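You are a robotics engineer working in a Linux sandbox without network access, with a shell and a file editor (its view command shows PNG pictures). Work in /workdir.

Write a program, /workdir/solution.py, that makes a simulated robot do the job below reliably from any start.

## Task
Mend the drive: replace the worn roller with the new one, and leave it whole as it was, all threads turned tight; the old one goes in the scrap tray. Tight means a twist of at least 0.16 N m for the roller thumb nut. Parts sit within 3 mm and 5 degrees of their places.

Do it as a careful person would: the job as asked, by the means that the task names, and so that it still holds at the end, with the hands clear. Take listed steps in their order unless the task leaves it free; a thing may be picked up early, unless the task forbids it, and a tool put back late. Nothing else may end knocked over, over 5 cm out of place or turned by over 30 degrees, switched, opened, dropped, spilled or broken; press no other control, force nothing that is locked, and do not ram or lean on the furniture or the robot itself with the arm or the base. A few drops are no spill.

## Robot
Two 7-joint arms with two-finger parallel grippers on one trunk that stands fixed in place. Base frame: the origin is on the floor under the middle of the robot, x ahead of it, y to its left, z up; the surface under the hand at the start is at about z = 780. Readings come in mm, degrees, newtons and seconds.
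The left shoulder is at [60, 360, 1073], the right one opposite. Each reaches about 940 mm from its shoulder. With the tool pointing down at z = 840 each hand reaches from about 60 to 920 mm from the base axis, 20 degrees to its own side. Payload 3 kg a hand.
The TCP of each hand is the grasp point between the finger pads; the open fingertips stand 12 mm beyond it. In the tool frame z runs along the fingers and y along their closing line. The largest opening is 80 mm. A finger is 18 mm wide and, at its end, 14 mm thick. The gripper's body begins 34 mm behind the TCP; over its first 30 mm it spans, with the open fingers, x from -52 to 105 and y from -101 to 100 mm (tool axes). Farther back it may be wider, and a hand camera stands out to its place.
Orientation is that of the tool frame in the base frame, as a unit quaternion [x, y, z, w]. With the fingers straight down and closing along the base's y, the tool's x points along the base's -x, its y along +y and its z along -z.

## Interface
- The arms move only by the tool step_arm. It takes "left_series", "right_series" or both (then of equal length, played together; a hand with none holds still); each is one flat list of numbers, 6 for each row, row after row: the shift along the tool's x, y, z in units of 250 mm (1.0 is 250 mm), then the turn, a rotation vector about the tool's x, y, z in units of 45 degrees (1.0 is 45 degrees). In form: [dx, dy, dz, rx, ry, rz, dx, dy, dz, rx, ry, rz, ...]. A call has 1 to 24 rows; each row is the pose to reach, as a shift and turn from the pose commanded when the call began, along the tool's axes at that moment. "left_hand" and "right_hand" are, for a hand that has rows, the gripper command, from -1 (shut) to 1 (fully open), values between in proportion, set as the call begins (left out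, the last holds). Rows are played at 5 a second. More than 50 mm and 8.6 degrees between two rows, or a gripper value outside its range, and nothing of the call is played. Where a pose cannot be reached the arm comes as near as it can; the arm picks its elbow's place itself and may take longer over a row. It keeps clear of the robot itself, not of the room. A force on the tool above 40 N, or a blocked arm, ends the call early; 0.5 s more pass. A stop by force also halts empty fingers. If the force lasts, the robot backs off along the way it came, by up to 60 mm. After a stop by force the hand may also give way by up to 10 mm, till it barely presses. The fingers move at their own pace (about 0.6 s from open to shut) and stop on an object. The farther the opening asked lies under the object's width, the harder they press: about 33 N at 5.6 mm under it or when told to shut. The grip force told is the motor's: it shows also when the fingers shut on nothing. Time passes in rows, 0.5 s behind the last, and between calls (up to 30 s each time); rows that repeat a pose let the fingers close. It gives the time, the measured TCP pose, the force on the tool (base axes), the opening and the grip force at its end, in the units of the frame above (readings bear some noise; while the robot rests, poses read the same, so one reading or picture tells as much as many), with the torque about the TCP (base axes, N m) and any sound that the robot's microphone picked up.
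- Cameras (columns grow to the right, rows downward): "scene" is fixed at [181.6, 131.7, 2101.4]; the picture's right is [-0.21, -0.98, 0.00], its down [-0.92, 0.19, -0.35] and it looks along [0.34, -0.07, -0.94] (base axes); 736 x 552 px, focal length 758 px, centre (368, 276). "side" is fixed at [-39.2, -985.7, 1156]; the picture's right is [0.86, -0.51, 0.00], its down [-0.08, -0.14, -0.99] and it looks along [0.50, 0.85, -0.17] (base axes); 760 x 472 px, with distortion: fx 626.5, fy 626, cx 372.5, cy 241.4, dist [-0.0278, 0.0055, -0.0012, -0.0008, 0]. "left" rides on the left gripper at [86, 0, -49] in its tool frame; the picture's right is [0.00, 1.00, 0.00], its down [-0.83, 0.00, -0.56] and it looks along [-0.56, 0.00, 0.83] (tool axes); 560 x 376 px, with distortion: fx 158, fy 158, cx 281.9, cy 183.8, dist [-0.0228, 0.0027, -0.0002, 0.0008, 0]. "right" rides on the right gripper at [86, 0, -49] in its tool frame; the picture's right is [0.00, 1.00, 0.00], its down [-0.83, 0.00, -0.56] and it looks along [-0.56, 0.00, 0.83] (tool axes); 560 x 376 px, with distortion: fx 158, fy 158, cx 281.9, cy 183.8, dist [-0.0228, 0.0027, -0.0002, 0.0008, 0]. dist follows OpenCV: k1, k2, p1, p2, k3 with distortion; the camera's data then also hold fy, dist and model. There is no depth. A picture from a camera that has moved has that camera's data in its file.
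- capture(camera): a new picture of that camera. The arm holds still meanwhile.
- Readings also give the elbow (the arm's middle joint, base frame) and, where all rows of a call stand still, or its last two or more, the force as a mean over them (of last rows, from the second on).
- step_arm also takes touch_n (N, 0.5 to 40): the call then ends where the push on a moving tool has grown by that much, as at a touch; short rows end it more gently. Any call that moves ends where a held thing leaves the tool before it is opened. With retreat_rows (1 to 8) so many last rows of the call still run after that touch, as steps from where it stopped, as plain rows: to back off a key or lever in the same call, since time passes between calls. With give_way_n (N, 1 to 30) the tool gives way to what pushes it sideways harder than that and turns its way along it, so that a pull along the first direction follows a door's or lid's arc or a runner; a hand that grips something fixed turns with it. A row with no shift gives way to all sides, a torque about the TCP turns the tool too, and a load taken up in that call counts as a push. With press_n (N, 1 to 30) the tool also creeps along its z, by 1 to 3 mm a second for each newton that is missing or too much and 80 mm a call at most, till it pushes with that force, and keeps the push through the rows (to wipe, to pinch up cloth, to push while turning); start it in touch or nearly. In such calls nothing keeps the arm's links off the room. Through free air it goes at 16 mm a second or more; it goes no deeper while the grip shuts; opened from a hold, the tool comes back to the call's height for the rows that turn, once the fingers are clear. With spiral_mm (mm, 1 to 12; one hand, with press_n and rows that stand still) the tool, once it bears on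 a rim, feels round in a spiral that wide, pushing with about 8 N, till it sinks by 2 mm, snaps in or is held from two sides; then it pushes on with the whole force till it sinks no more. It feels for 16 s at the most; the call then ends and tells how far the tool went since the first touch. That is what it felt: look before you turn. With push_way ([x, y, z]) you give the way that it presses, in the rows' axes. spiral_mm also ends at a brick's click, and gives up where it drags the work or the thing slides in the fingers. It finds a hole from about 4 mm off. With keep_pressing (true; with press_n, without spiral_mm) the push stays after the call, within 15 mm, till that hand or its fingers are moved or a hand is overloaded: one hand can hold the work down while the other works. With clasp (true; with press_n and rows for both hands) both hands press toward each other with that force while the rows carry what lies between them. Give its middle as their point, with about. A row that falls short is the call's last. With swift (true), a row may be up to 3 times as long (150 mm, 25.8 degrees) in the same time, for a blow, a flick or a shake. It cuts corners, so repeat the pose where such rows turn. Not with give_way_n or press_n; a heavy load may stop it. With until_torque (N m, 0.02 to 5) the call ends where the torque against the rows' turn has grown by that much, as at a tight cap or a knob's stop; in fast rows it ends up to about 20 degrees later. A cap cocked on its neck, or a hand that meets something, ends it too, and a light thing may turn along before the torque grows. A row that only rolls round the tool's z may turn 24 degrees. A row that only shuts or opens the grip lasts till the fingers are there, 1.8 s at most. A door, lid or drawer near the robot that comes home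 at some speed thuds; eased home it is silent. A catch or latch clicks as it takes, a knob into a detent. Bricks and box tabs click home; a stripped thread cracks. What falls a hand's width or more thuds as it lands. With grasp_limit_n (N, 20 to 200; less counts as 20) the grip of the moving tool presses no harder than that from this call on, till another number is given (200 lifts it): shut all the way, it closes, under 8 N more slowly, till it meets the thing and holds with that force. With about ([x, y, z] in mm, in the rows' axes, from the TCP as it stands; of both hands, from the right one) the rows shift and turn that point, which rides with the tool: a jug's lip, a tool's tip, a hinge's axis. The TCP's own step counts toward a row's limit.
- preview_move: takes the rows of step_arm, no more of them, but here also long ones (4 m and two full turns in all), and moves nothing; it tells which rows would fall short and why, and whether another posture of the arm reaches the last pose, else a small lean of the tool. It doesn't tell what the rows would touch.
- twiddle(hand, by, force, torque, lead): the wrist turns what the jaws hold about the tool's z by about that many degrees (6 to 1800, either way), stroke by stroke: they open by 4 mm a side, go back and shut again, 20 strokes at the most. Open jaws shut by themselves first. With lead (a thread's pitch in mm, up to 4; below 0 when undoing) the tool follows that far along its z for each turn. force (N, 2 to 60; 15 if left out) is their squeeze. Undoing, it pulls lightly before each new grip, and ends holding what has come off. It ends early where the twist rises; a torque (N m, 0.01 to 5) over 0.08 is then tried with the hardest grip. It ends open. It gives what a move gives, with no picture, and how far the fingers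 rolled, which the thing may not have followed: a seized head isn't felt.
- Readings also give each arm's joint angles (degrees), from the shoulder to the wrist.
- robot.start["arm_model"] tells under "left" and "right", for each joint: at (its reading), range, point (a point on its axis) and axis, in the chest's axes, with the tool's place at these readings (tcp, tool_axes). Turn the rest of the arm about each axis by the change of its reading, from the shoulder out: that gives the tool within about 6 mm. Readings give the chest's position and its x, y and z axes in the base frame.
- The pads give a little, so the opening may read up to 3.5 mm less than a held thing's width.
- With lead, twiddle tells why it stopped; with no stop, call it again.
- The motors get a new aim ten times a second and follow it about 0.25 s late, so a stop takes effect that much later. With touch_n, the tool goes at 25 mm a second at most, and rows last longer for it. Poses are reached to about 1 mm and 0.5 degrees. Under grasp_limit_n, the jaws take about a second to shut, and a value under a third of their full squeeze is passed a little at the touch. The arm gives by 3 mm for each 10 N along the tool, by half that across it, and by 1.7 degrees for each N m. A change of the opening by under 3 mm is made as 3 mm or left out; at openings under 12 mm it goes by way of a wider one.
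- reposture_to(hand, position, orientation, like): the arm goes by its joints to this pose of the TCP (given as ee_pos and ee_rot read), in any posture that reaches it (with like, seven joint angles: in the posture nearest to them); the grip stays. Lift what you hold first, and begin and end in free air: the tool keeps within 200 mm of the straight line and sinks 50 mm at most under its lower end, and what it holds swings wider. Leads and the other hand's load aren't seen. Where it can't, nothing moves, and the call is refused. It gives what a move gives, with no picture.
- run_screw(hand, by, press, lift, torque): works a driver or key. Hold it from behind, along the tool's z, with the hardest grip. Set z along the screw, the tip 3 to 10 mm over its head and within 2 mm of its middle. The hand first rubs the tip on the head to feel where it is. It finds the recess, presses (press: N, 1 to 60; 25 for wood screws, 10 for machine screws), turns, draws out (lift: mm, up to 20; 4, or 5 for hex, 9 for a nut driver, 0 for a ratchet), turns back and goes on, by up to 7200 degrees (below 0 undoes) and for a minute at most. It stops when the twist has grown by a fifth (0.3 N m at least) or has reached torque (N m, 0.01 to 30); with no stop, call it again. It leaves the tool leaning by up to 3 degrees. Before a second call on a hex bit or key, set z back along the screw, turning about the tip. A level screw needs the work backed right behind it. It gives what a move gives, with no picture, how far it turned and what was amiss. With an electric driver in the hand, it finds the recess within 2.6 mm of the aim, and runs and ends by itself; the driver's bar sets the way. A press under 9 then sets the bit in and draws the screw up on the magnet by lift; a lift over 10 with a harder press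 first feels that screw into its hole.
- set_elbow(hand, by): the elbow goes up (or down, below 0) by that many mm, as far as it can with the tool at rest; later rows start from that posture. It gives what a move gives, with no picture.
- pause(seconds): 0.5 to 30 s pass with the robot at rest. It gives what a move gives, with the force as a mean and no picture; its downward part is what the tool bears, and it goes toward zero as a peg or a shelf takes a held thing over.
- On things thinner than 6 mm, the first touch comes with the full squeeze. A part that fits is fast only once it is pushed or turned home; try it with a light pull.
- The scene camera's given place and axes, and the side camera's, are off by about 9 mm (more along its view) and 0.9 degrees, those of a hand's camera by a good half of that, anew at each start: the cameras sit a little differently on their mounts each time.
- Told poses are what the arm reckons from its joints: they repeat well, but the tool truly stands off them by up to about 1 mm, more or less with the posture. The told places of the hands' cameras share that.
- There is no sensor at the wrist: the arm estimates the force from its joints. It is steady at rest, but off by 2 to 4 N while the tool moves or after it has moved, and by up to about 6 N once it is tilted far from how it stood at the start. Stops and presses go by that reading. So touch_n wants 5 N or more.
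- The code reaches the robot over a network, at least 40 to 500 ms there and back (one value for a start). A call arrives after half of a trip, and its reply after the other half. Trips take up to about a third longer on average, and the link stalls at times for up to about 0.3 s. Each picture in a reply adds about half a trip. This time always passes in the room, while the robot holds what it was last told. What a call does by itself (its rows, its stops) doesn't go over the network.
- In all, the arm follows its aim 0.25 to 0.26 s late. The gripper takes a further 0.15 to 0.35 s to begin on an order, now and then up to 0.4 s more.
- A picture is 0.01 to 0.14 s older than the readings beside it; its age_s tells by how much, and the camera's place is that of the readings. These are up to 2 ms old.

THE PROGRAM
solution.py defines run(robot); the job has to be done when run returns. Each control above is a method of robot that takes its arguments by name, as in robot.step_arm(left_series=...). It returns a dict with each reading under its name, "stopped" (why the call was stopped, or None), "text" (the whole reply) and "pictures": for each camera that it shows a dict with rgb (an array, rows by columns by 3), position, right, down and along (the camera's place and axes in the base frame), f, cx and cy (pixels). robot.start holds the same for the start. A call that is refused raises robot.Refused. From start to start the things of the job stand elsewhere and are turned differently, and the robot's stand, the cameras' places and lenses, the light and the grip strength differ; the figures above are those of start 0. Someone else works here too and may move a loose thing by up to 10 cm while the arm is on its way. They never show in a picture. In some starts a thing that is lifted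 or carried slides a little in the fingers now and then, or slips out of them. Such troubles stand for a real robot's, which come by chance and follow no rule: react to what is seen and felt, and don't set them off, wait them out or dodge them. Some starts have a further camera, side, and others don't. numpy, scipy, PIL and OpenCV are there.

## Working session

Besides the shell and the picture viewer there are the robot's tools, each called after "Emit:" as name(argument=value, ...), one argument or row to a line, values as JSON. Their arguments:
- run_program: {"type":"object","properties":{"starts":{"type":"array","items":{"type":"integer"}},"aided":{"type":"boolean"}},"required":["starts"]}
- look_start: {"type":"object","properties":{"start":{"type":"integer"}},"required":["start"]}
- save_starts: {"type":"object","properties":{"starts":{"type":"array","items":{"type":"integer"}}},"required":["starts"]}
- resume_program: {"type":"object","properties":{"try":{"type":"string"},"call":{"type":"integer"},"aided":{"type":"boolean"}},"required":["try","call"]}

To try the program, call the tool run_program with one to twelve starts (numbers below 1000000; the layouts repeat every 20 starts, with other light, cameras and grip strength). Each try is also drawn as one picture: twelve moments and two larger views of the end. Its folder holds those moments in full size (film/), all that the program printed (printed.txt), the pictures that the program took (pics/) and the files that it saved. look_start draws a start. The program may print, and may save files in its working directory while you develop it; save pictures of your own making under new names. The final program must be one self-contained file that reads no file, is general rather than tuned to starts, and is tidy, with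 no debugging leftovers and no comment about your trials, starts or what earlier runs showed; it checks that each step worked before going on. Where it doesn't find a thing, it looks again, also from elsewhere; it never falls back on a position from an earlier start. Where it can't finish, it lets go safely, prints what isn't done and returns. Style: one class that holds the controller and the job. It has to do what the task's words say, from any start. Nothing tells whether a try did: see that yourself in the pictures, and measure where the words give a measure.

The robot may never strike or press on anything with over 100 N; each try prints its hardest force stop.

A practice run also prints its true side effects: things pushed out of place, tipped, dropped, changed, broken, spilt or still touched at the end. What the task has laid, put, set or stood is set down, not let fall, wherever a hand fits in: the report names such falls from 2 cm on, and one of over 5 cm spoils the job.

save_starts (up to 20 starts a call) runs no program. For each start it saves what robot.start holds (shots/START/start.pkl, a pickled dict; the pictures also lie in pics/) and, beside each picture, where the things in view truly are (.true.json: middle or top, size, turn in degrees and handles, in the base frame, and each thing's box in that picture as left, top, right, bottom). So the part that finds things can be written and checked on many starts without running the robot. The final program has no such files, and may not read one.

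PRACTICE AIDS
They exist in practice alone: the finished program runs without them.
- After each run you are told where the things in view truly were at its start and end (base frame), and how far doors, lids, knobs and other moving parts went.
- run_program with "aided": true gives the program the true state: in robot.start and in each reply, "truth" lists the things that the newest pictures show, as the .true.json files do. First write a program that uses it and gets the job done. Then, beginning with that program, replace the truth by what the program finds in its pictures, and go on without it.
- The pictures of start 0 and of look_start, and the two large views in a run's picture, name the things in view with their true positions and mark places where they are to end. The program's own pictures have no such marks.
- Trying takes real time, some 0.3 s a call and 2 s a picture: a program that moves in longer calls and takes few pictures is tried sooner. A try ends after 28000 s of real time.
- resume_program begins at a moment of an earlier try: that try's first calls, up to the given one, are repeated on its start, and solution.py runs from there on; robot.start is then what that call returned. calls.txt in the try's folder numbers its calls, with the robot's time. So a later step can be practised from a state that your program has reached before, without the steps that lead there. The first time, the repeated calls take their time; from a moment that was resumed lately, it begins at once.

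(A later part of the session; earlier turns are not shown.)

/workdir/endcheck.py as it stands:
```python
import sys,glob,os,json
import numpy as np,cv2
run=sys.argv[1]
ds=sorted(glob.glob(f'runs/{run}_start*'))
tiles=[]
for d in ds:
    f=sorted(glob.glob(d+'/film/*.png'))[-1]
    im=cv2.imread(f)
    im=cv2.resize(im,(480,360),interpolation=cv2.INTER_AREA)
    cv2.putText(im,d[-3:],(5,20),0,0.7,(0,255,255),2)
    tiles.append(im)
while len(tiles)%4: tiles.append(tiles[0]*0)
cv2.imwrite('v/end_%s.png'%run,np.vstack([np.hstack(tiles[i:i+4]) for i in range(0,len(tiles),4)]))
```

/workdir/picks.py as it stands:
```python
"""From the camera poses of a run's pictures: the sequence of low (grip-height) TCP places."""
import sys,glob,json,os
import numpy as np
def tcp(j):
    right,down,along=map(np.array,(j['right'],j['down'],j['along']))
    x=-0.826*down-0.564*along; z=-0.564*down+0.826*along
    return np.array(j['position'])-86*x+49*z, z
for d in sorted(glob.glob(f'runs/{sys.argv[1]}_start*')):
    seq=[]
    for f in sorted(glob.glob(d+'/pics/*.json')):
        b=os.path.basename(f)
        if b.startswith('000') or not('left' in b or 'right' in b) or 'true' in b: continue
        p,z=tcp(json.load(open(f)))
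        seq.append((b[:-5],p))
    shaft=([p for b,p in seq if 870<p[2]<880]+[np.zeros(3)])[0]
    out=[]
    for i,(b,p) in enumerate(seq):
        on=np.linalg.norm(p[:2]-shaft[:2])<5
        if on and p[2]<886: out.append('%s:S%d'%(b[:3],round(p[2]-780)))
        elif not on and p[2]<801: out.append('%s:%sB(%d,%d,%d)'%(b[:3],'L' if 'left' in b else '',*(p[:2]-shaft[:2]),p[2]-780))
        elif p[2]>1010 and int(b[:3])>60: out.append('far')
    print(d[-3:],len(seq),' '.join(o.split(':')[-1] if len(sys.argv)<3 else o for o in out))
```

Emit:
run_program(
  starts=[205,206,208,209,210,211,212,213,214,218,227,230],
)

```text
start 205: the program ran to its end; ended at 902 s after 372 calls; force stops 0; side effects: none; picture: runs/030_start205/film.png
truly, at the start (base frame, mm): new roller middle [743.0, -225.0, 787.0], turned 114.0 degrees; roller spacer middle [701.0, -50.0, 848.0], turned -90.0 degrees; roller keeper middle [701.0, -50.0, 856.0], turned -90.0 degrees; roller thumb nut middle [701.0, -50.0, 869.0], turned -90.0 degrees; worn roller middle [701.0, -50.0, 837.0], turned -90.0 degrees; scrap tray top [690.0, 135.0, 784.0], turned -90.0 degrees; cross screwdriver middle [680.0, 335.0, 795.0], turned -77.0 degrees; scrap tray middle [690.0, 135.0, 793.0], turned -90.0 degrees; insulating tape middle [873.0, 183.0, 789.0], turned -111.0 degrees; pliers middle [909.0, 371.0, 788.0], turned -108.0 degrees
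truly, at the end (base frame, mm): new roller middle [701.0, -50.0, 837.0], turned 45.0 degrees; roller spacer middle [701.0, -50.0, 848.0], turned -90.0 degrees; roller keeper middle [702.0, -50.0, 856.0], turned -90.0 degrees; roller thumb nut middle [701.0, -50.0, 869.0], turned 104.0 degrees; worn roller middle [690.0, 135.0, 791.0], turned -89.0 degrees; scrap tray top [691.0, 135.0, 784.0], turned -90.0 degrees; cross screwdriver middle [680.0, 335.0, 795.0], turned -77.0 degrees
truly, parts that move: circuit breaker lever turns from 0 (shut) to 50 (open) degrees: -0 at the start, -0 to -0 on the way, -0 at the end
The new roller is fitted, the thumb nut is tight and the worn roller lies in the scrap tray.

start 206: the program ran to its end; ended at 852 s after 362 calls; force stops 0; side effects: none; picture: runs/030_start206/film.png
truly, at the start (base frame, mm): new roller middle [632.0, -283.0, 787.0], turned 70.0 degrees; roller keeper middle [601.0, -100.0, 856.0], turned -90.0 degrees; roller thumb nut middle [601.0, -100.0, 869.0], turned -90.0 degrees; worn roller middle [601.0, -100.0, 837.0], turned -90.0 degrees; scrap tray top [590.0, 85.0, 784.0], turned -90.0 degrees; scrap tray middle [590.0, 85.0, 793.0], turned -90.0 degrees; cross screwdriver middle [580.0, 285.0, 795.0], turned -77.0 degrees; hook-up wire middle [828.0, -313.0, 781.0]; insulating tape middle [773.0, 133.0, 789.0], turned -111.0 degrees
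truly, at the end (base frame, mm): new roller middle [601.0, -100.0, 837.0], turned -20.0 degrees; roller spacer middle [601.0, -100.0, 848.0], turned -50.0 degrees; roller keeper middle [601.0, -100.0, 856.0], turned -90.0 degrees; roller thumb nut middle [601.0, -100.0, 869.0], turned -105.0 degrees; worn roller middle [590.0, 85.0, 791.0], turned -90.0 degrees; scrap tray top [590.0, 86.0, 784.0], turned -90.0 degrees; cross screwdriver middle [580.0, 285.0, 795.0], turned -77.0 degrees
truly, parts that move: circuit breaker lever turns from 0 (shut) to 50 (open) degrees: -0 at the start, -0 to -0 on the way, -0 at the end
The new roller is fitted, the thumb nut is tight and the worn roller lies in the scrap tray.

start 208: the program ran to its end; ended at 796 s after 360 calls; force stops 0; side effects: none; picture: runs/030_start208/film.png
truly, at the start (base frame, mm): new roller middle [645.0, -218.0, 787.0], turned 15.0 degrees; roller keeper middle [601.0, 50.0, 856.0], turned -90.0 degrees; roller thumb nut middle [601.0, 50.0, 869.0], turned -90.0 degrees; worn roller middle [601.0, 50.0, 837.0], turned -90.0 degrees; scrap tray top [590.0, 235.0, 784.0], turned -90.0 degrees; scrap tray middle [590.0, 235.0, 793.0], turned -90.0 degrees; insulating tape middle [774.0, 283.0, 789.0], turned -111.0 degrees; cross screwdriver middle [580.0, 435.0, 795.0], turned -77.0 degrees; drive leaflet middle [979.0, 137.0, 913.0], turned -97.0 degrees; pliers middle [809.0, 471.0, 788.0], turned -108.0 degrees; hook-up wire middle [828.0, -163.0, 781.0]
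truly, at the end (base frame, mm): new roller middle [601.0, 50.0, 837.0], turned 14.0 degrees; roller keeper middle [601.0, 49.0, 856.0], turned -90.0 degrees; roller thumb nut middle [601.0, 50.0, 869.0], turned -94.0 degrees; worn roller middle [591.0, 235.0, 791.0], turned -90.0 degrees; scrap tray top [590.0, 235.0, 784.0], turned -90.0 degrees; cross screwdriver middle [580.0, 435.0, 795.0], turned -77.0 degrees; scrap tray middle [590.0, 235.0, 793.0], turned -90.0 degrees
truly, parts that move: circuit breaker lever turns from 0 (shut) to 50 (open) degrees: -0 at the start, -0 to -0 on the way, -0 at the end
The new roller is fitted, the thumb nut is tight and the worn roller lies in the scrap tray.

start 209: the program ran to its end; ended at 914 s after 360 calls; force stops 0; side effects: none; picture: runs/030_start209/film.png
truly, at the start (base frame, mm): new roller middle [769.0, -193.0, 787.0], turned -35.0 degrees; roller keeper middle [751.0, 0.0, 856.0], turned -90.0 degrees; roller thumb nut middle [751.0, 0.0, 869.0], turned -90.0 degrees; worn roller middle [751.0, 0.0, 837.0], turned -90.0 degrees; scrap tray top [740.0, 185.0, 784.0], turned -90.0 degrees; cross screwdriver middle [730.0, 385.0, 795.0], turned -77.0 degrees; scrap tray middle [740.0, 185.0, 793.0], turned -90.0 degrees
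truly, at the end (base frame, mm): new roller middle [751.0, 0.0, 837.0], turned -55.0 degrees; roller keeper middle [751.0, 0.0, 856.0], turned -89.0 degrees; roller thumb nut middle [751.0, 0.0, 869.0], turned -93.0 degrees; worn roller middle [740.0, 185.0, 791.0], turned -90.0 degrees; scrap tray top [740.0, 185.0, 784.0], turned -90.0 degrees; cross screwdriver middle [730.0, 385.0, 795.0], turned -77.0 degrees
truly, parts that move: circuit breaker lever turns from 0 (shut) to 50 (open) degrees: -0 at the start, -0 to -0 on the way, -0 at the end
The new roller is fitted, the thumb nut is tight and the worn roller lies in the scrap tray.

start 210: the program ran to its end; ended at 761 s after 367 calls; force stops 0; side effects: none; picture: runs/030_start210/film.png
truly, at the start (base frame, mm): new roller middle [490.0, -44.0, 787.0], turned 36.0 degrees; roller keeper middle [551.0, 100.0, 856.0], turned -90.0 degrees; roller thumb nut middle [551.0, 100.0, 869.0], turned -90.0 degrees; worn roller middle [551.0, 100.0, 837.0], turned -90.0 degrees; scrap tray top [540.0, 285.0, 784.0], turned -90.0 degrees; hook-up wire middle [778.0, -113.0, 781.0]; scrap tray middle [540.0, 285.0, 793.0], turned -90.0 degrees; cross screwdriver middle [530.0, 485.0, 795.0], turned -77.0 degrees; bit case middle [830.0, -295.0, 794.0], turned -85.0 degrees
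truly, at the end (base frame, mm): new roller middle [551.0, 100.0, 837.0], turned 37.0 degrees; roller spacer middle [551.0, 100.0, 848.0], turned -90.0 degrees; roller keeper middle [551.0, 100.0, 856.0], turned -90.0 degrees; roller thumb nut middle [551.0, 100.0, 869.0], turned -102.0 degrees; worn roller middle [540.0, 284.0, 791.0], turned -90.0 degrees; scrap tray top [540.0, 285.0, 784.0], turned -90.0 degrees; cross screwdriver middle [530.0, 485.0, 795.0], turned -77.0 degrees; scrap tray middle [540.0, 285.0, 793.0], turned -90.0 degrees; insulating tape middle [724.0, 333.0, 789.0], turned -111.0 degrees; pliers middle [759.0, 521.0, 788.0], turned -108.0 degrees
truly, parts that move: circuit breaker lever turns from 0 (shut) to 50 (open) degrees: -0 at the start, -0 to -0 on the way, -0 at the end
The new roller is fitted, the thumb nut is tight and the worn roller lies in the scrap tray.

start 211: the program ran to its end; ended at 728 s after 341 calls; force stops 0; side effects: none; picture: runs/030_start211/film.png
truly, at the start (base frame, mm): new roller middle [677.0, -278.0, 787.0], turned -114.0 degrees; roller spacer middle [601.0, -50.0, 848.0], turned -90.0 degrees; roller keeper middle [601.0, -50.0, 856.0], turned -90.0 degrees; roller thumb nut middle [601.0, -50.0, 869.0], turned -90.0 degrees; worn roller middle [601.0, -50.0, 837.0], turned -90.0 degrees; scrap tray top [590.0, 135.0, 784.0], turned -90.0 degrees; scrap tray middle [590.0, 135.0, 793.0], turned -90.0 degrees; insulating tape middle [774.0, 183.0, 789.0], turned -111.0 degrees; cross screwdriver middle [580.0, 335.0, 795.0], turned -77.0 degrees; pliers middle [809.0, 371.0, 788.0], turned -108.0 degrees; hook-up wire middle [828.0, -263.0, 781.0]
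truly, at the end (base frame, mm): new roller middle [601.0, -50.0, 837.0], turned -114.0 degrees; roller spacer middle [601.0, -50.0, 848.0], turned -80.0 degrees; roller keeper middle [601.0, -50.0, 856.0], turned -90.0 degrees; roller thumb nut middle [601.0, -50.0, 869.0], turned 92.0 degrees; worn roller middle [591.0, 135.0, 791.0], turned -90.0 degrees; scrap tray top [591.0, 136.0, 784.0], turned -90.0 degrees; cross screwdriver middle [580.0, 335.0, 795.0], turned -77.0 degrees
truly, parts that move: circuit breaker lever turns from 0 (shut) to 50 (open) degrees: -0 at the start, -0 to -0 on the way, -0 at the end
The new roller is fitted, the thumb nut is tight and the worn roller lies in the scrap tray.

start 212: the program ran to its end; ended at 785 s after 362 calls; force stops 0; side effects: none; picture: runs/030_start212/film.png
truly, at the start (base frame, mm): new roller middle [584.0, -25.0, 790.0], turned 90.0 degrees; roller spacer middle [651.0, -50.0, 848.0], turned -90.0 degrees; roller keeper middle [651.0, -50.0, 856.0], turned -90.0 degrees; roller thumb nut middle [651.0, -50.0, 869.0], turned -90.0 degrees; worn roller middle [651.0, -50.0, 837.0], turned -90.0 degrees; scrap tray top [640.0, 135.0, 784.0], turned -90.0 degrees; scrap tray middle [640.0, 135.0, 793.0], turned -90.0 degrees; cross screwdriver middle [630.0, 335.0, 795.0], turned -77.0 degrees
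truly, at the end (base frame, mm): new roller middle [651.0, -50.0, 837.0], turned 91.0 degrees; roller spacer middle [651.0, -50.0, 848.0], turned -90.0 degrees; roller keeper middle [651.0, -50.0, 856.0], turned -90.0 degrees; roller thumb nut middle [651.0, -50.0, 869.0], turned -92.0 degrees; worn roller middle [640.0, 134.0, 791.0], turned -90.0 degrees; scrap tray top [641.0, 135.0, 784.0], turned -90.0 degrees; cross screwdriver middle [630.0, 335.0, 795.0], turned -77.0 degrees
truly, parts that move: circuit breaker lever turns from 0 (shut) to 50 (open) degrees: -0 at the start, -0 to -0 on the way, -0 at the end
The new roller is fitted, the thumb nut is tight and the worn roller lies in the scrap tray.

start 213: the program ran to its end; ended at 798 s after 368 calls; force stops 0; side effects: none; picture: runs/030_start213/film.png
truly, at the start (base frame, mm): new roller middle [644.0, -149.0, 787.0], turned -93.0 degrees; roller keeper middle [551.0, 0.0, 856.0], turned -90.0 degrees; roller thumb nut middle [551.0, 0.0, 869.0], turned -90.0 degrees; worn roller middle [551.0, 0.0, 837.0], turned -90.0 degrees; scrap tray top [540.0, 185.0, 784.0], turned -90.0 degrees; cross screwdriver middle [530.0, 385.0, 795.0], turned -77.0 degrees; insulating tape middle [724.0, 233.0, 789.0], turned -111.0 degrees; scrap tray middle [540.0, 185.0, 793.0], turned -90.0 degrees; hook-up wire middle [778.0, -213.0, 781.0]; pliers middle [759.0, 421.0, 788.0], turned -108.0 degrees; bit case middle [830.0, -395.0, 794.0], turned -85.0 degrees; drive leaflet middle [963.0, 145.0, 913.0], turned -91.0 degrees
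truly, at the end (base frame, mm): new roller middle [551.0, -1.0, 837.0], turned -101.0 degrees; roller spacer middle [551.0, 0.0, 848.0], turned -90.0 degrees; roller keeper middle [552.0, 0.0, 856.0], turned -90.0 degrees; roller thumb nut middle [551.0, 0.0, 869.0], turned -102.0 degrees; worn roller middle [540.0, 185.0, 791.0], turned -90.0 degrees; scrap tray top [540.0, 185.0, 784.0], turned -90.0 degrees; cross screwdriver middle [530.0, 385.0, 795.0], turned -77.0 degrees; scrap tray middle [540.0, 185.0, 793.0], turned -90.0 degrees; pliers middle [759.0, 421.0, 788.0], turned -108.0 degrees
truly, parts that move: circuit breaker lever turns from 0 (shut) to 50 (open) degrees: -0 at the start, -0 to -0 on the way, -0 at the end
The new roller is fitted, the thumb nut is tight and the worn roller lies in the scrap tray.

start 214: the program ran to its end; ended at 865 s after 359 calls; force stops 0; side effects: none; picture: runs/030_start214/film.png
truly, at the start (base frame, mm): new roller middle [663.0, -218.0, 787.0], turned -40.0 degrees; roller keeper middle [601.0, -50.0, 856.0], turned -90.0 degrees; roller thumb nut middle [601.0, -50.0, 869.0], turned -90.0 degrees; worn roller middle [601.0, -50.0, 837.0], turned -90.0 degrees; scrap tray top [590.0, 135.0, 784.0], turned -90.0 degrees; scrap tray middle [590.0, 135.0, 793.0], turned -90.0 degrees; cross screwdriver middle [580.0, 335.0, 795.0], turned -77.0 degrees; hook-up wire middle [828.0, -263.0, 781.0]; insulating tape middle [774.0, 183.0, 789.0], turned -111.0 degrees; bit case middle [880.0, -445.0, 794.0], turned -85.0 degrees
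truly, at the end (base frame, mm): new roller middle [601.0, -50.0, 837.0], turned -111.0 degrees; roller spacer middle [601.0, -50.0, 848.0], turned -94.0 degrees; roller keeper middle [601.0, -50.0, 856.0], turned -90.0 degrees; roller thumb nut middle [601.0, -50.0, 869.0], turned 97.0 degrees; worn roller middle [589.0, 135.0, 791.0], turned -90.0 degrees; scrap tray top [590.0, 135.0, 784.0], turned -90.0 degrees; cross screwdriver middle [580.0, 335.0, 795.0], turned -77.0 degrees
truly, parts that move: circuit breaker lever turns from 0 (shut) to 50 (open) degrees: -0 at the start, -0 to -0 on the way, -0 at the end
The new roller is fitted, the thumb nut is tight and the worn roller lies in the scrap tray.

start 218: the program ran to its end; ended at 908 s after 350 calls; force stops 0; side effects: none; picture: runs/030_start218/film.png
truly, at the start (base frame, mm): new roller middle [703.0, -197.0, 787.0], turned 83.0 degrees; roller spacer middle [751.0, -50.0, 848.0], turned -90.0 degrees; roller keeper middle [751.0, -50.0, 856.0], turned -90.0 degrees; roller thumb nut middle [751.0, -50.0, 869.0], turned -90.0 degrees; worn roller middle [751.0, -50.0, 837.0], turned -90.0 degrees; scrap tray top [740.0, 135.0, 784.0], turned -90.0 degrees; scrap tray middle [740.0, 135.0, 793.0], turned -90.0 degrees; cross screwdriver middle [730.0, 335.0, 795.0], turned -77.0 degrees
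truly, at the end (base frame, mm): new roller middle [751.0, -50.0, 837.0], turned 43.0 degrees; roller spacer middle [752.0, -50.0, 848.0], turned -90.0 degrees; roller keeper middle [751.0, -50.0, 856.0], turned -90.0 degrees; roller thumb nut middle [751.0, -50.0, 869.0], turned -103.0 degrees; worn roller middle [741.0, 135.0, 791.0], turned -95.0 degrees; scrap tray top [740.0, 135.0, 784.0], turned -90.0 degrees; cross screwdriver middle [730.0, 335.0, 795.0], turned -77.0 degrees
truly, parts that move: circuit breaker lever turns from 0 (shut) to 50 (open) degrees: -0 at the start, -0 to -0 on the way, -0 at the end
The new roller is fitted, the thumb nut is tight and the worn roller lies in the scrap tray.

start 227: the program ran to its end; ended at 779 s after 355 calls; force stops 0; side effects: none; picture: runs/030_start227/film.png
truly, at the start (base frame, mm): new roller middle [649.0, -177.0, 787.0], turned -122.0 degrees; roller spacer middle [701.0, 50.0, 848.0], turned -90.0 degrees; roller keeper middle [701.0, 50.0, 856.0], turned -90.0 degrees; roller thumb nut middle [701.0, 50.0, 869.0], turned -90.0 degrees; worn roller middle [701.0, 50.0, 837.0], turned -90.0 degrees; scrap tray top [690.0, 235.0, 784.0], turned -90.0 degrees; scrap tray middle [690.0, 235.0, 793.0], turned -90.0 degrees; cross screwdriver middle [680.0, 435.0, 795.0], turned -77.0 degrees; insulating tape middle [874.0, 283.0, 789.0], turned -111.0 degrees
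truly, at the end (base frame, mm): new roller middle [701.0, 50.0, 837.0], turned -123.0 degrees; roller spacer middle [701.0, 50.0, 848.0], turned -95.0 degrees; roller keeper middle [701.0, 50.0, 856.0], turned -90.0 degrees; roller thumb nut middle [701.0, 50.0, 869.0], turned -101.0 degrees; worn roller middle [690.0, 235.0, 791.0], turned -90.0 degrees; scrap tray top [690.0, 235.0, 784.0], turned -90.0 degrees; cross screwdriver middle [680.0, 435.0, 795.0], turned -77.0 degrees; scrap tray middle [690.0, 235.0, 793.0], turned -90.0 degrees
truly, parts that move: circuit breaker lever turns from 0 (shut) to 50 (open) degrees: -0 at the start, -0 to -0 on the way, -0 at the end
The new roller is fitted, the thumb nut is tight and the worn roller lies in the scrap tray.

start 230: the program ran to its end; ended at 913 s after 396 calls; force stops 0; side effects: none; picture: runs/030_start230/film.png
truly, at the start (base frame, mm): new roller middle [490.0, -44.0, 787.0], turned 36.0 degrees; roller keeper middle [551.0, 100.0, 856.0], turned -90.0 degrees; roller thumb nut middle [551.0, 100.0, 869.0], turned -90.0 degrees; worn roller middle [551.0, 100.0, 837.0], turned -90.0 degrees; scrap tray top [540.0, 285.0, 784.0], turned -90.0 degrees; scrap tray middle [540.0, 285.0, 793.0], turned -90.0 degrees; cross screwdriver middle [530.0, 485.0, 795.0], turned -77.0 degrees; insulating tape middle [723.0, 333.0, 789.0], turned -111.0 degrees
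truly, at the end (base frame, mm): new roller middle [551.0, 100.0, 837.0], turned 7.0 degrees; roller keeper middle [551.0, 100.0, 856.0], turned -90.0 degrees; roller thumb nut middle [551.0, 100.0, 869.0], turned -81.0 degrees; worn roller middle [540.0, 285.0, 791.0], turned -90.0 degrees; scrap tray top [541.0, 285.0, 784.0], turned -90.0 degrees; cross screwdriver middle [530.0, 485.0, 795.0], turned -77.0 degrees; scrap tray middle [541.0, 285.0, 793.0], turned -90.0 degrees; insulating tape middle [723.0, 333.0, 789.0], turned -111.0 degrees; pliers middle [759.0, 521.0, 788.0], turned -108.0 degrees
truly, parts that move: circuit breaker lever turns from 0 (shut) to 50 (open) degrees: -0 at the start, -0 to -0 on the way, -0 at the end
The new roller is fitted, the thumb nut is tight and the worn roller lies in the scrap tray.
```

```bash
cd /workdir && cmp clean.py solution.py && echo same && wc -l solution.py && python picks.py 030 2>&1 | tail -40; python endcheck.py 030 2>&1 | tail -20; ls v | grep end_
```

```text
same
1143 solution.py
205 86 S96 S100 S102 S104 S86 S96 S78 S88 S64 B(-23,-123,16) S67 B(-18,-182,13) S78 B(69,-277,13) S90 B(2,-223,15) S104 S102 S98 S95 S96
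206 86 S96 S99 S101 S103 S103 S86 S96 S79 S89 S66 B(30,-182,15) S66 B(-13,-152,13) S77 B(60,-282,13) S90 B(-4,-236,15) B(-4,-234,15) S106 S103 S99 S97 S95
208 84 S97 S100 S102 S105 S105 S87 S98 S80 S89 S65 B(43,-268,16) S67 B(-19,-150,14) S78 B(-22,-278,14) S87 B(46,-275,16) S105 S101 S100 S97 S97
209 84 S95 S97 S100 S104 S103 S85 S96 S78 S88 S63 B(17,-193,14) S65 B(21,-319,12) S77 B(-48,-185,12) S85 B(1,-256,15) S103 S101 S98 S94 S95
210 87 S95 S99 S102 S105 S103 S85 S96 S78 S87 S64 B(-50,-202,15) S65 B(46,-146,12) S76 B(9,-289,12) S84 B(9,-189,14) S103 S99 S97 S96 S96
211 81 S95 S98 S101 S104 S86 S97 S79 S90 S65 B(76,-228,15) S65 B(-15,-150,13) S77 B(1,-287,13) S85 B(8,-189,15) S103 S101 S99 S97 S96
212 86 S96 S98 S102 S105 S103 S86 S97 S79 S89 S65 B(-68,24,17) S85 S64 B(-12,-151,13) S90 S77 B(0,-289,13) S85 B(11,-191,15) S103 S101 S100 S97 S96
213 88 S95 S98 S102 S104 S103 S86 S96 S79 S90 S66 B(86,-242,15) S65 B(-16,-149,13) S90 S77 B(11,-287,13) S86 B(10,-189,15) S104 S101 S99 S96 S96
214 85 S96 S97 S102 S104 S86 S96 S78 S89 S66 B(62,-168,15) B(70,-163,15) S66 B(-15,-143,13) S78 B(18,-297,13) S86 B(2,-198,15) S103 S102 S99 S97 S96
218 82 S97 S99 S102 S104 S104 S86 S97 S80 S89 S66 B(-47,-146,15) S65 B(-44,-212,13) S77 B(11,-291,13) S86 B(9,-189,16) S104 S102 S98 S97 S96
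227 82 S95 S98 S101 S103 S103 S85 S96 S79 S89 S65 B(-51,-226,14) S64 B(-22,-150,12) S77 B(15,-290,13) S85 B(9,-190,14) S103 S101 S99 S95 S95
230 94 S96 S99 S102 S104 S103 S85 S97 S79 S88 S64 B(-61,-143,15) S65 B(28,-147,13) S90 S77 B(3,-247,18) B(71,-190,13) S86 B(1,-189,15) S103 S101 S99 S96 S95
end_021.png
end_022.png
end_029.png
end_030.png
```

View /workdir/v/end_030.png

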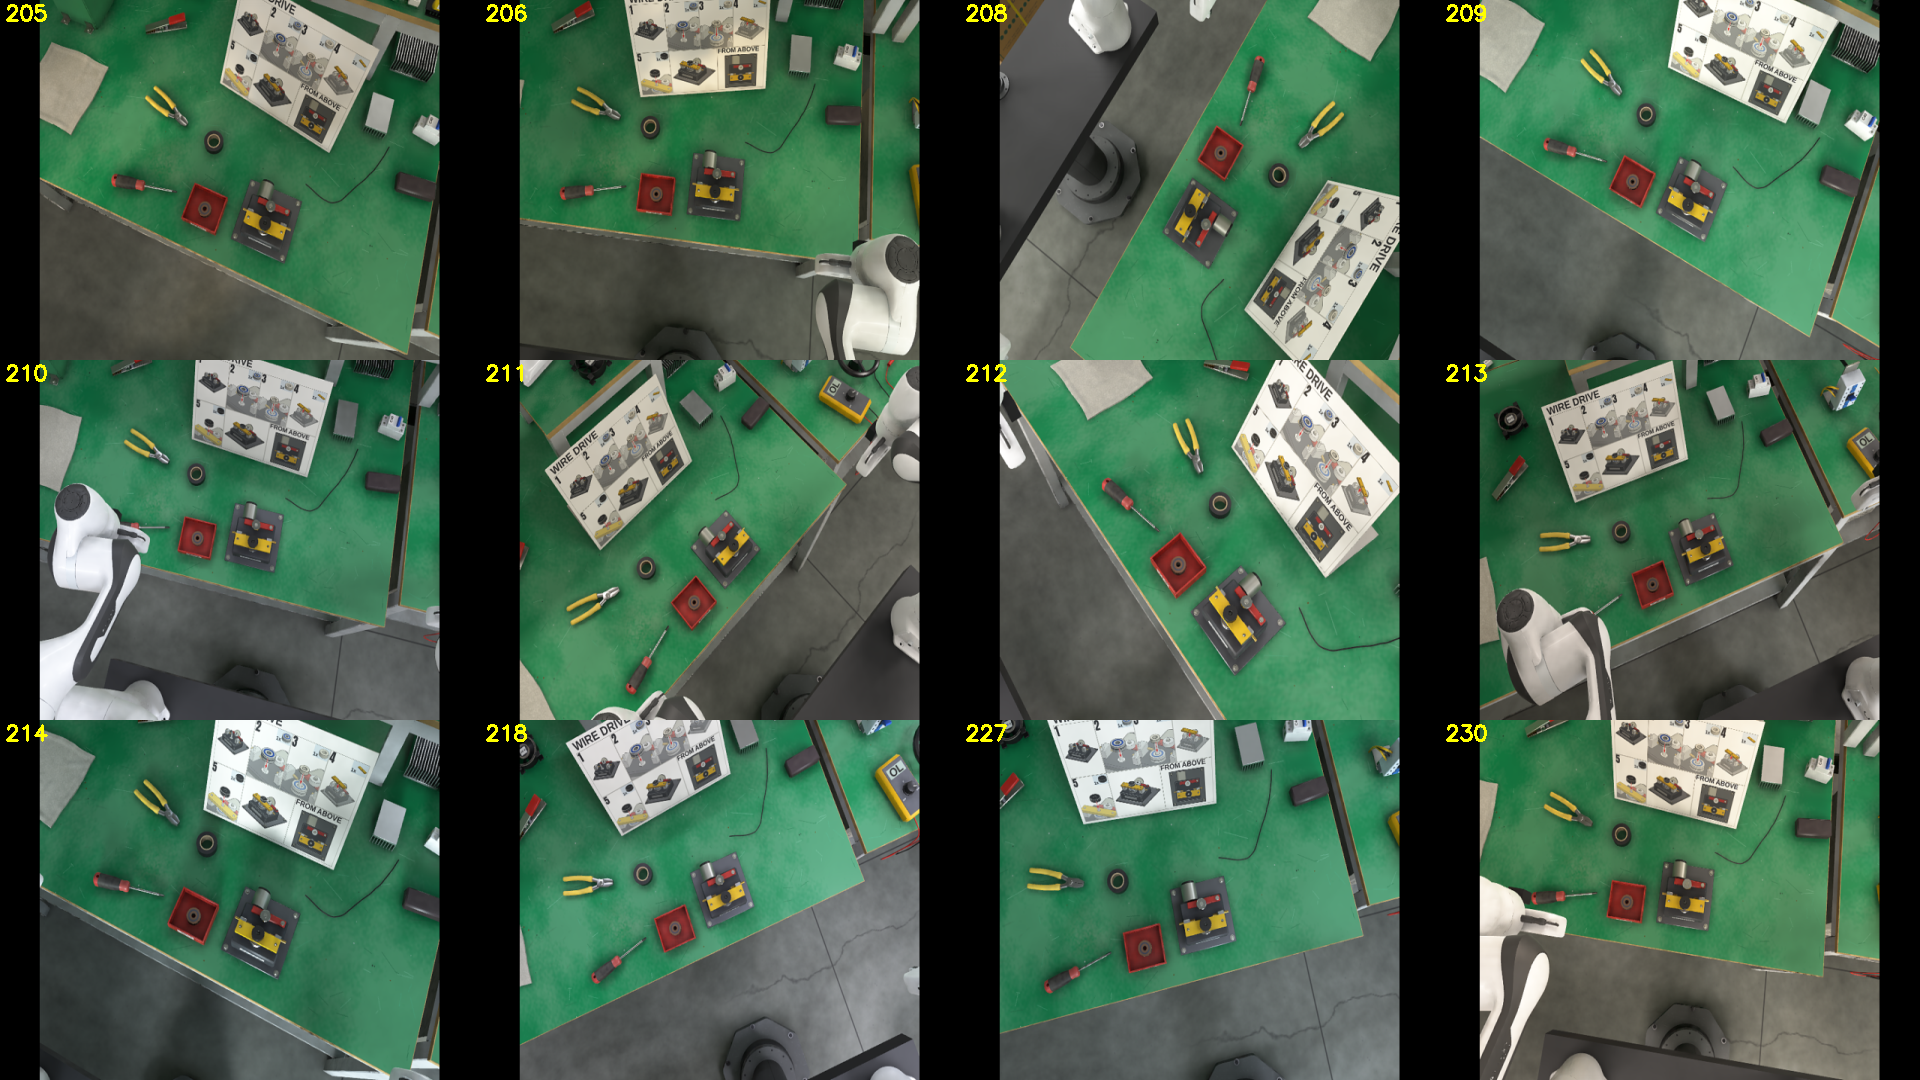

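View /workdir/v/end_029.png

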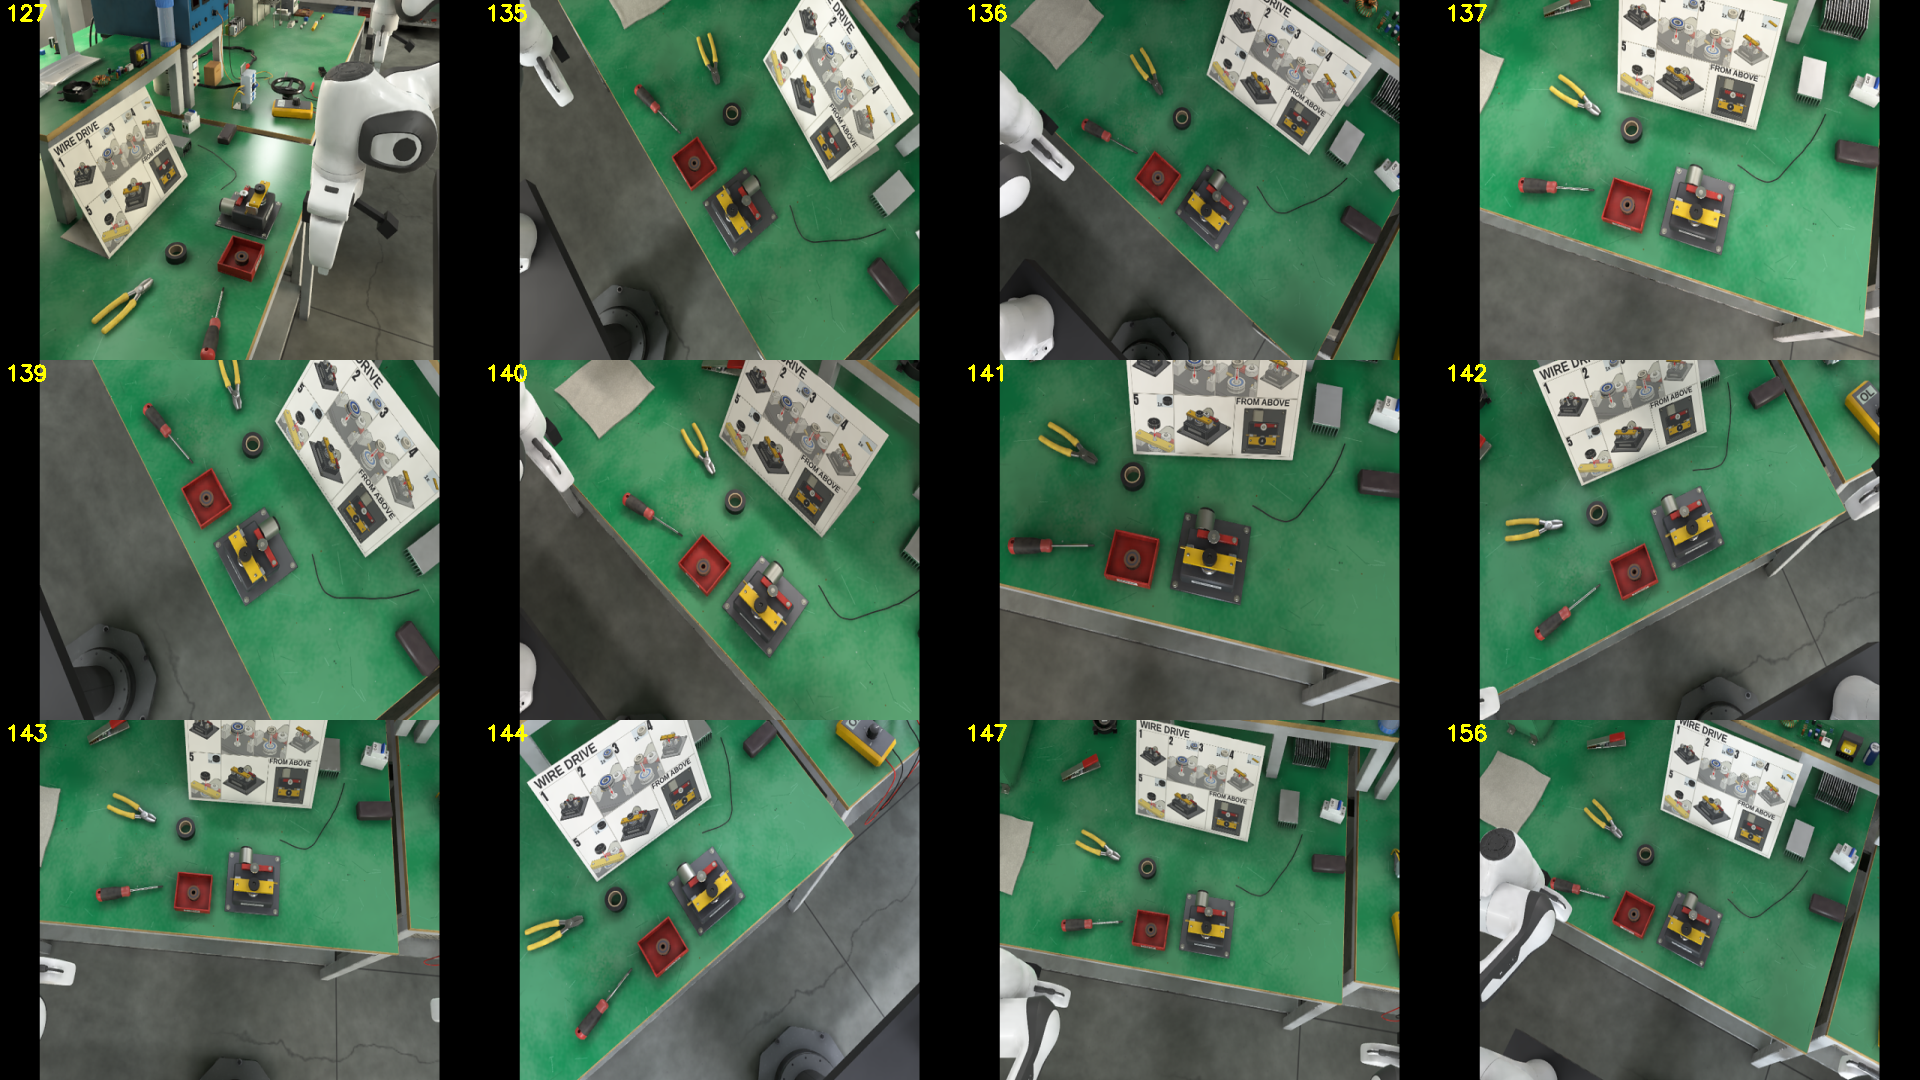

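```bash
cd /workdir && cat picks.py endcheck.py; ls; ls tries 2>/dev/null | tail -30
```

```text
"""From the camera poses of a run's pictures: the sequence of low (grip-height) TCP places."""
import sys,glob,json,os
import numpy as np
def tcp(j):
    right,down,along=map(np.array,(j['right'],j['down'],j['along']))
    x=-0.826*down-0.564*along; z=-0.564*down+0.826*along
    return np.array(j['position'])-86*x+49*z, z
for d in sorted(glob.glob(f'runs/{sys.argv[1]}_start*')):
    seq=[]
    for f in sorted(glob.glob(d+'/pics/*.json')):
        b=os.path.basename(f)
        if b.startswith('000') or not('left' in b or 'right' in b) or 'true' in b: continue
        p,z=tcp(json.load(open(f)))
        seq.append((b[:-5],p))
    shaft=([p for b,p in seq if 870<p[2]<880]+[np.zeros(3)])[0]
    out=[]
    for i,(b,p) in enumerate(seq):
        on=np.linalg.norm(p[:2]-shaft[:2])<5
        if on and p[2]<886: out.append('%s:S%d'%(b[:3],round(p[2]-780)))
        elif not on and p[2]<801: out.append('%s:%sB(%d,%d,%d)'%(b[:3],'L' if 'left' in b else '',*(p[:2]-shaft[:2]),p[2]-780))
        elif p[2]>1010 and int(b[:3])>60: out.append('far')
    print(d[-3:],len(seq),' '.join(o.split(':')[-1] if len(sys.argv)<3 else o for o in out))
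import sys,glob,os,json
import numpy as np,cv2
run=sys.argv[1]
ds=sorted(glob.glob(f'runs/{run}_start*'))
tiles=[]
for d in ds:
    f=sorted(glob.glob(d+'/film/*.png'))[-1]
    im=cv2.imread(f)
    im=cv2.resize(im,(480,360),interpolation=cv2.INTER_AREA)
    cv2.putText(im,d[-3:],(5,20),0,0.7,(0,255,255),2)
    tiles.append(im)
while len(tiles)%4: tiles.append(tiles[0]*0)
cv2.imwrite('v/end_%s.png'%run,np.vstack([np.hstack(tiles[i:i+4]) for i in range(0,len(tiles),4)]))
build.py
clean.py
core.py
dev
dropstat.py
ds.py
ed.py
endcheck.py
geo.py
jobmod.py
lg.py
logm.py
mont.py
off.py
picks.py
pics
runs
shots
solution.py
start0
summ.py
t1.py
t10.py
t11.py
t12.py
t13.py
t14.py
t2.py
t3.py
t4.py
t5.py
t6.py
t7.py
t8.py
t9.py
tr.py
v
vis.py
```

```bash
cd /workdir && for d in runs/029_* runs/030_*; do echo "$(basename $d): calls=$(wc -l < $d/calls.txt) printed=[$(cat $d/printed.txt | tr '\n' ' ' | cut -c1-160)]"; done; ls runs/030_start230 ; head -5 runs/030_start230/calls.txt; grep -il "thud\|slip\|left the\|crack" runs/029_*/*.txt runs/030_*/*.txt; python picks.py 029; python picks.py 030 v | grep -E '^(206|212|214|230)'
```

```text
029_start127: calls=390 printed=[The new roller is fitted, the thumb nut is tight and the worn roller lies in the scrap tray. ]
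029_start135: calls=352 printed=[The new roller is fitted, the thumb nut is tight and the worn roller lies in the scrap tray. ]
029_start136: calls=353 printed=[The new roller is fitted, the thumb nut is tight and the worn roller lies in the scrap tray. ]
029_start137: calls=350 printed=[The new roller is fitted, the thumb nut is tight and the worn roller lies in the scrap tray. ]
029_start139: calls=361 printed=[The new roller is fitted, the thumb nut is tight and the worn roller lies in the scrap tray. ]
029_start140: calls=420 printed=[The new roller is fitted, the thumb nut is tight and the worn roller lies in the scrap tray. ]
029_start141: calls=379 printed=[The new roller is fitted, the thumb nut is tight and the worn roller lies in the scrap tray. ]
029_start142: calls=347 printed=[The new roller is fitted, the thumb nut is tight and the worn roller lies in the scrap tray. ]
029_start143: calls=387 printed=[The new roller is fitted, the thumb nut is tight and the worn roller lies in the scrap tray. ]
029_start144: calls=349 printed=[The new roller is fitted, the thumb nut is tight and the worn roller lies in the scrap tray. ]
029_start147: calls=367 printed=[The new roller is fitted, the thumb nut is tight and the worn roller lies in the scrap tray. ]
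029_start156: calls=358 printed=[The new roller is fitted, the thumb nut is tight and the worn roller lies in the scrap tray. ]
030_start205: calls=372 printed=[The new roller is fitted, the thumb nut is tight and the worn roller lies in the scrap tray. ]
030_start206: calls=362 printed=[The new roller is fitted, the thumb nut is tight and the worn roller lies in the scrap tray. ]
030_start208: calls=360 printed=[The new roller is fitted, the thumb nut is tight and the worn roller lies in the scrap tray. ]
030_start209: calls=360 printed=[The new roller is fitted, the thumb nut is tight and the worn roller lies in the scrap tray. ]
030_start210: calls=367 printed=[The new roller is fitted, the thumb nut is tight and the worn roller lies in the scrap tray. ]
030_start211: calls=341 printed=[The new roller is fitted, the thumb nut is tight and the worn roller lies in the scrap tray. ]
030_start212: calls=362 printed=[The new roller is fitted, the thumb nut is tight and the worn roller lies in the scrap tray. ]
030_start213: calls=368 printed=[The new roller is fitted, the thumb nut is tight and the worn roller lies in the scrap tray. ]
030_start214: calls=359 printed=[The new roller is fitted, the thumb nut is tight and the worn roller lies in the scrap tray. ]
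030_start218: calls=350 printed=[The new roller is fitted, the thumb nut is tight and the worn roller lies in the scrap tray. ]
030_start227: calls=355 printed=[The new roller is fitted, the thumb nut is tight and the worn roller lies in the scrap tray. ]
030_start230: calls=396 printed=[The new roller is fitted, the thumb nut is tight and the worn roller lies in the scrap tray. ]
calls.txt
film
film.png
pics
printed.txt
solution.py
1 1.8 s step_arm
2 3.8 s step_arm
3 4.8 s step_arm
4 5.1 s capture
5 6.5 s step_arm
127 95 S97 S100 S101 S105 S103 S86 S97 S79 S89 S64 B(-51,-226,16) S66 B(-19,-151,13) S91 S78 B(19,-289,13) B(4,-291,13) S85 B(10,-190,16) B(21,-134,15) S104 S101 S100 S97 S96
135 83 S96 S99 S101 S104 S103 S86 S95 S78 S88 S64 B(-18,-139,15) S92 S66 B(19,-259,14) S78 B(-48,-237,13) S86 B(9,-200,15) S103 S102 S98 S96 S96
136 83 S96 S99 S102 S104 S104 S86 S96 S78 S88 S64 B(60,-169,15) S65 B(-2,-153,13) S90 S77 B(18,-297,13) S85 B(1,-198,15) S103 S100 S97 S97 S95
137 81 S96 S99 S101 S103 S85 S96 S78 S88 S64 B(107,-184,15) S66 B(-15,-151,13) S77 B(10,-291,13) S85 B(10,-190,14) S103 S100 S99 S96 S96
139 83 S96 S99 S102 S104 S103 S85 S97 S78 S88 S65 B(18,-281,15) S66 B(-21,-149,12) S89 S76 B(80,-199,13) S85 B(10,-189,14) S103 S101 S98 S97 S96
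140 103 far far S96 S98 S102 S104 S104 S87 S97 S79 far far S90 S66 B(-50,-125,16) S66 B(-35,-177,14) S78 B(1,-295,13) S86 B(11,-197,16) S104 S102 S99 S97 S96
141 89 S95 S98 S101 S104 S103 S86 S97 S79 far far S88 S63 B(-56,-178,15) S66 B(-37,-141,13) S77 B(2,-287,13) S85 B(12,-190,15) S103 S101 S98 S96 S96
142 83 S95 S97 S101 S104 S103 S85 S97 S79 S89 S66 B(53,-132,16) S66 B(-14,-151,13) S90 S77 B(10,-290,14) S86 B(11,-191,15) S103 S103 S99 S97 S96
143 92 S96 S97 S102 S104 S104 S86 S103 S86 S97 S79 S89 S65 B(-98,22,16) S66 B(23,-250,12) S80 B(-55,-285,13) S85 B(11,-189,16) S104 S102 S99 S97 S96
144 81 S95 S99 S102 S103 S86 S97 S79 S87 S64 B(-27,-208,15) S65 B(-19,-274,12) S77 B(40,-260,13) S89 B(18,-163,15) S104 S102 S98 S95 S96
147 88 S96 S98 S101 S104 S103 S86 S97 S79 S88 S63 B(-67,-167,15) S66 B(-24,-150,13) S90 S77 B(18,-289,13) S85 B(9,-189,15) S103 S102 S98 S97 S96
156 82 S96 S98 S102 S104 S104 S86 S97 S79 S89 S65 B(61,-169,15) S66 B(-24,-149,14) S80 B(19,-294,13) S86 B(2,-196,15) S104 S101 S99 S96 S96
206 86 088:S96 092:S99 097:S101 103:S103 134:S103 138:S86 165:S96 169:S79 198:S89 203:S66 238:B(30,-182,15) 248:S66 271:B(-13,-152,13) 277:S77 301:B(60,-282,13) 309:S90 332:B(-4,-236,15) 350:B(-4,-234,15) 358:S106 362:S103 367:S99 373:S97 382:S95
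212 86 088:S96 092:S98 097:S102 102:S105 133:S103 137:S86 163:S97 168:S79 197:S89 202:S65 244:B(-68,24,17) 252:S85 255:S64 279:B(-12,-151,13) 288:S90 291:S77 314:B(0,-289,13) 323:S85 347:B(11,-191,15) 356:S103 360:S101 365:S100 370:S97 378:S96
214 85 087:S96 092:S97 097:S102 128:S104 132:S86 160:S96 164:S78 193:S89 197:S66 234:B(62,-168,15) 252:B(70,-163,15) 262:S66 286:B(-15,-143,13) 292:S78 315:B(18,-297,13) 323:S86 345:B(2,-198,15) 355:S103 359:S102 367:S99 373:S97 382:S96
230 94 088:S96 092:S99 097:S102 102:S104 134:S103 138:S85 175:S97 179:S79 211:S88 215:S64 253:B(-61,-143,15) 263:S65 285:B(28,-147,13) 295:S90 298:S77 330:B(3,-247,18) 353:B(71,-190,13) 359:S86 382:B(1,-189,15) 388:S103 392:S101 398:S99 403:S96 413:S95
```

```bash
cd /workdir && grep -nE "open\(|imwrite|pickle|truth|json|np\.load|imread" solution.py; python -m py_compile solution.py && echo compiles; awk 'length>120' solution.py | wc -l; grep -n "^class \|^def \|^import\|^from" solution.py; grep -niE "start [0-9]|trial|earlier run|debug|todo" solution.py
```

```text
compiles
0
12:from contextlib import suppress
13:from functools import partial
14:from itertools import product
15:from operator import itemgetter
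16:from types import SimpleNamespace as Record
18:import cv2
19:import numpy as np
20:from scipy.spatial.transform import Rotation
27:def frame(position=(0, 0, 0), turn=(0, 0, 0)):
35:def spin(angle):
39:def moved(pose, shift, turn=(0, 0, 0)):
46:def at_height(pose, z):
50:def apply(pose, points):
54:def tilt(pose):
61:def levelled(pose):
65:def heading(pose):
71:def wrap(angle, around=0.0, period=360.0):
75:def apart(a, b):
80:def lean_of(pose):
84:def ramp(values, zero, one):
88:def mesh(xs, ys):
94:def circle(radius, z, face, rim=False, y=0.0):
101:def disc(radius, bottom, top, marks):
106:def rectangle(half_x, half_y, z, face, step=4.0):
113:def placed(outline, pose):
119:def is_round(part):
123:def lowest(part, pose):
127:def stencil(part, step, angle=0.0):
185:class RollerJob:
1142:def run(robot):
410:            def misses(trial):
412:                                       for view, outline, (seen, pixels, normal, _) in zip(views, model(trial), found)])
```

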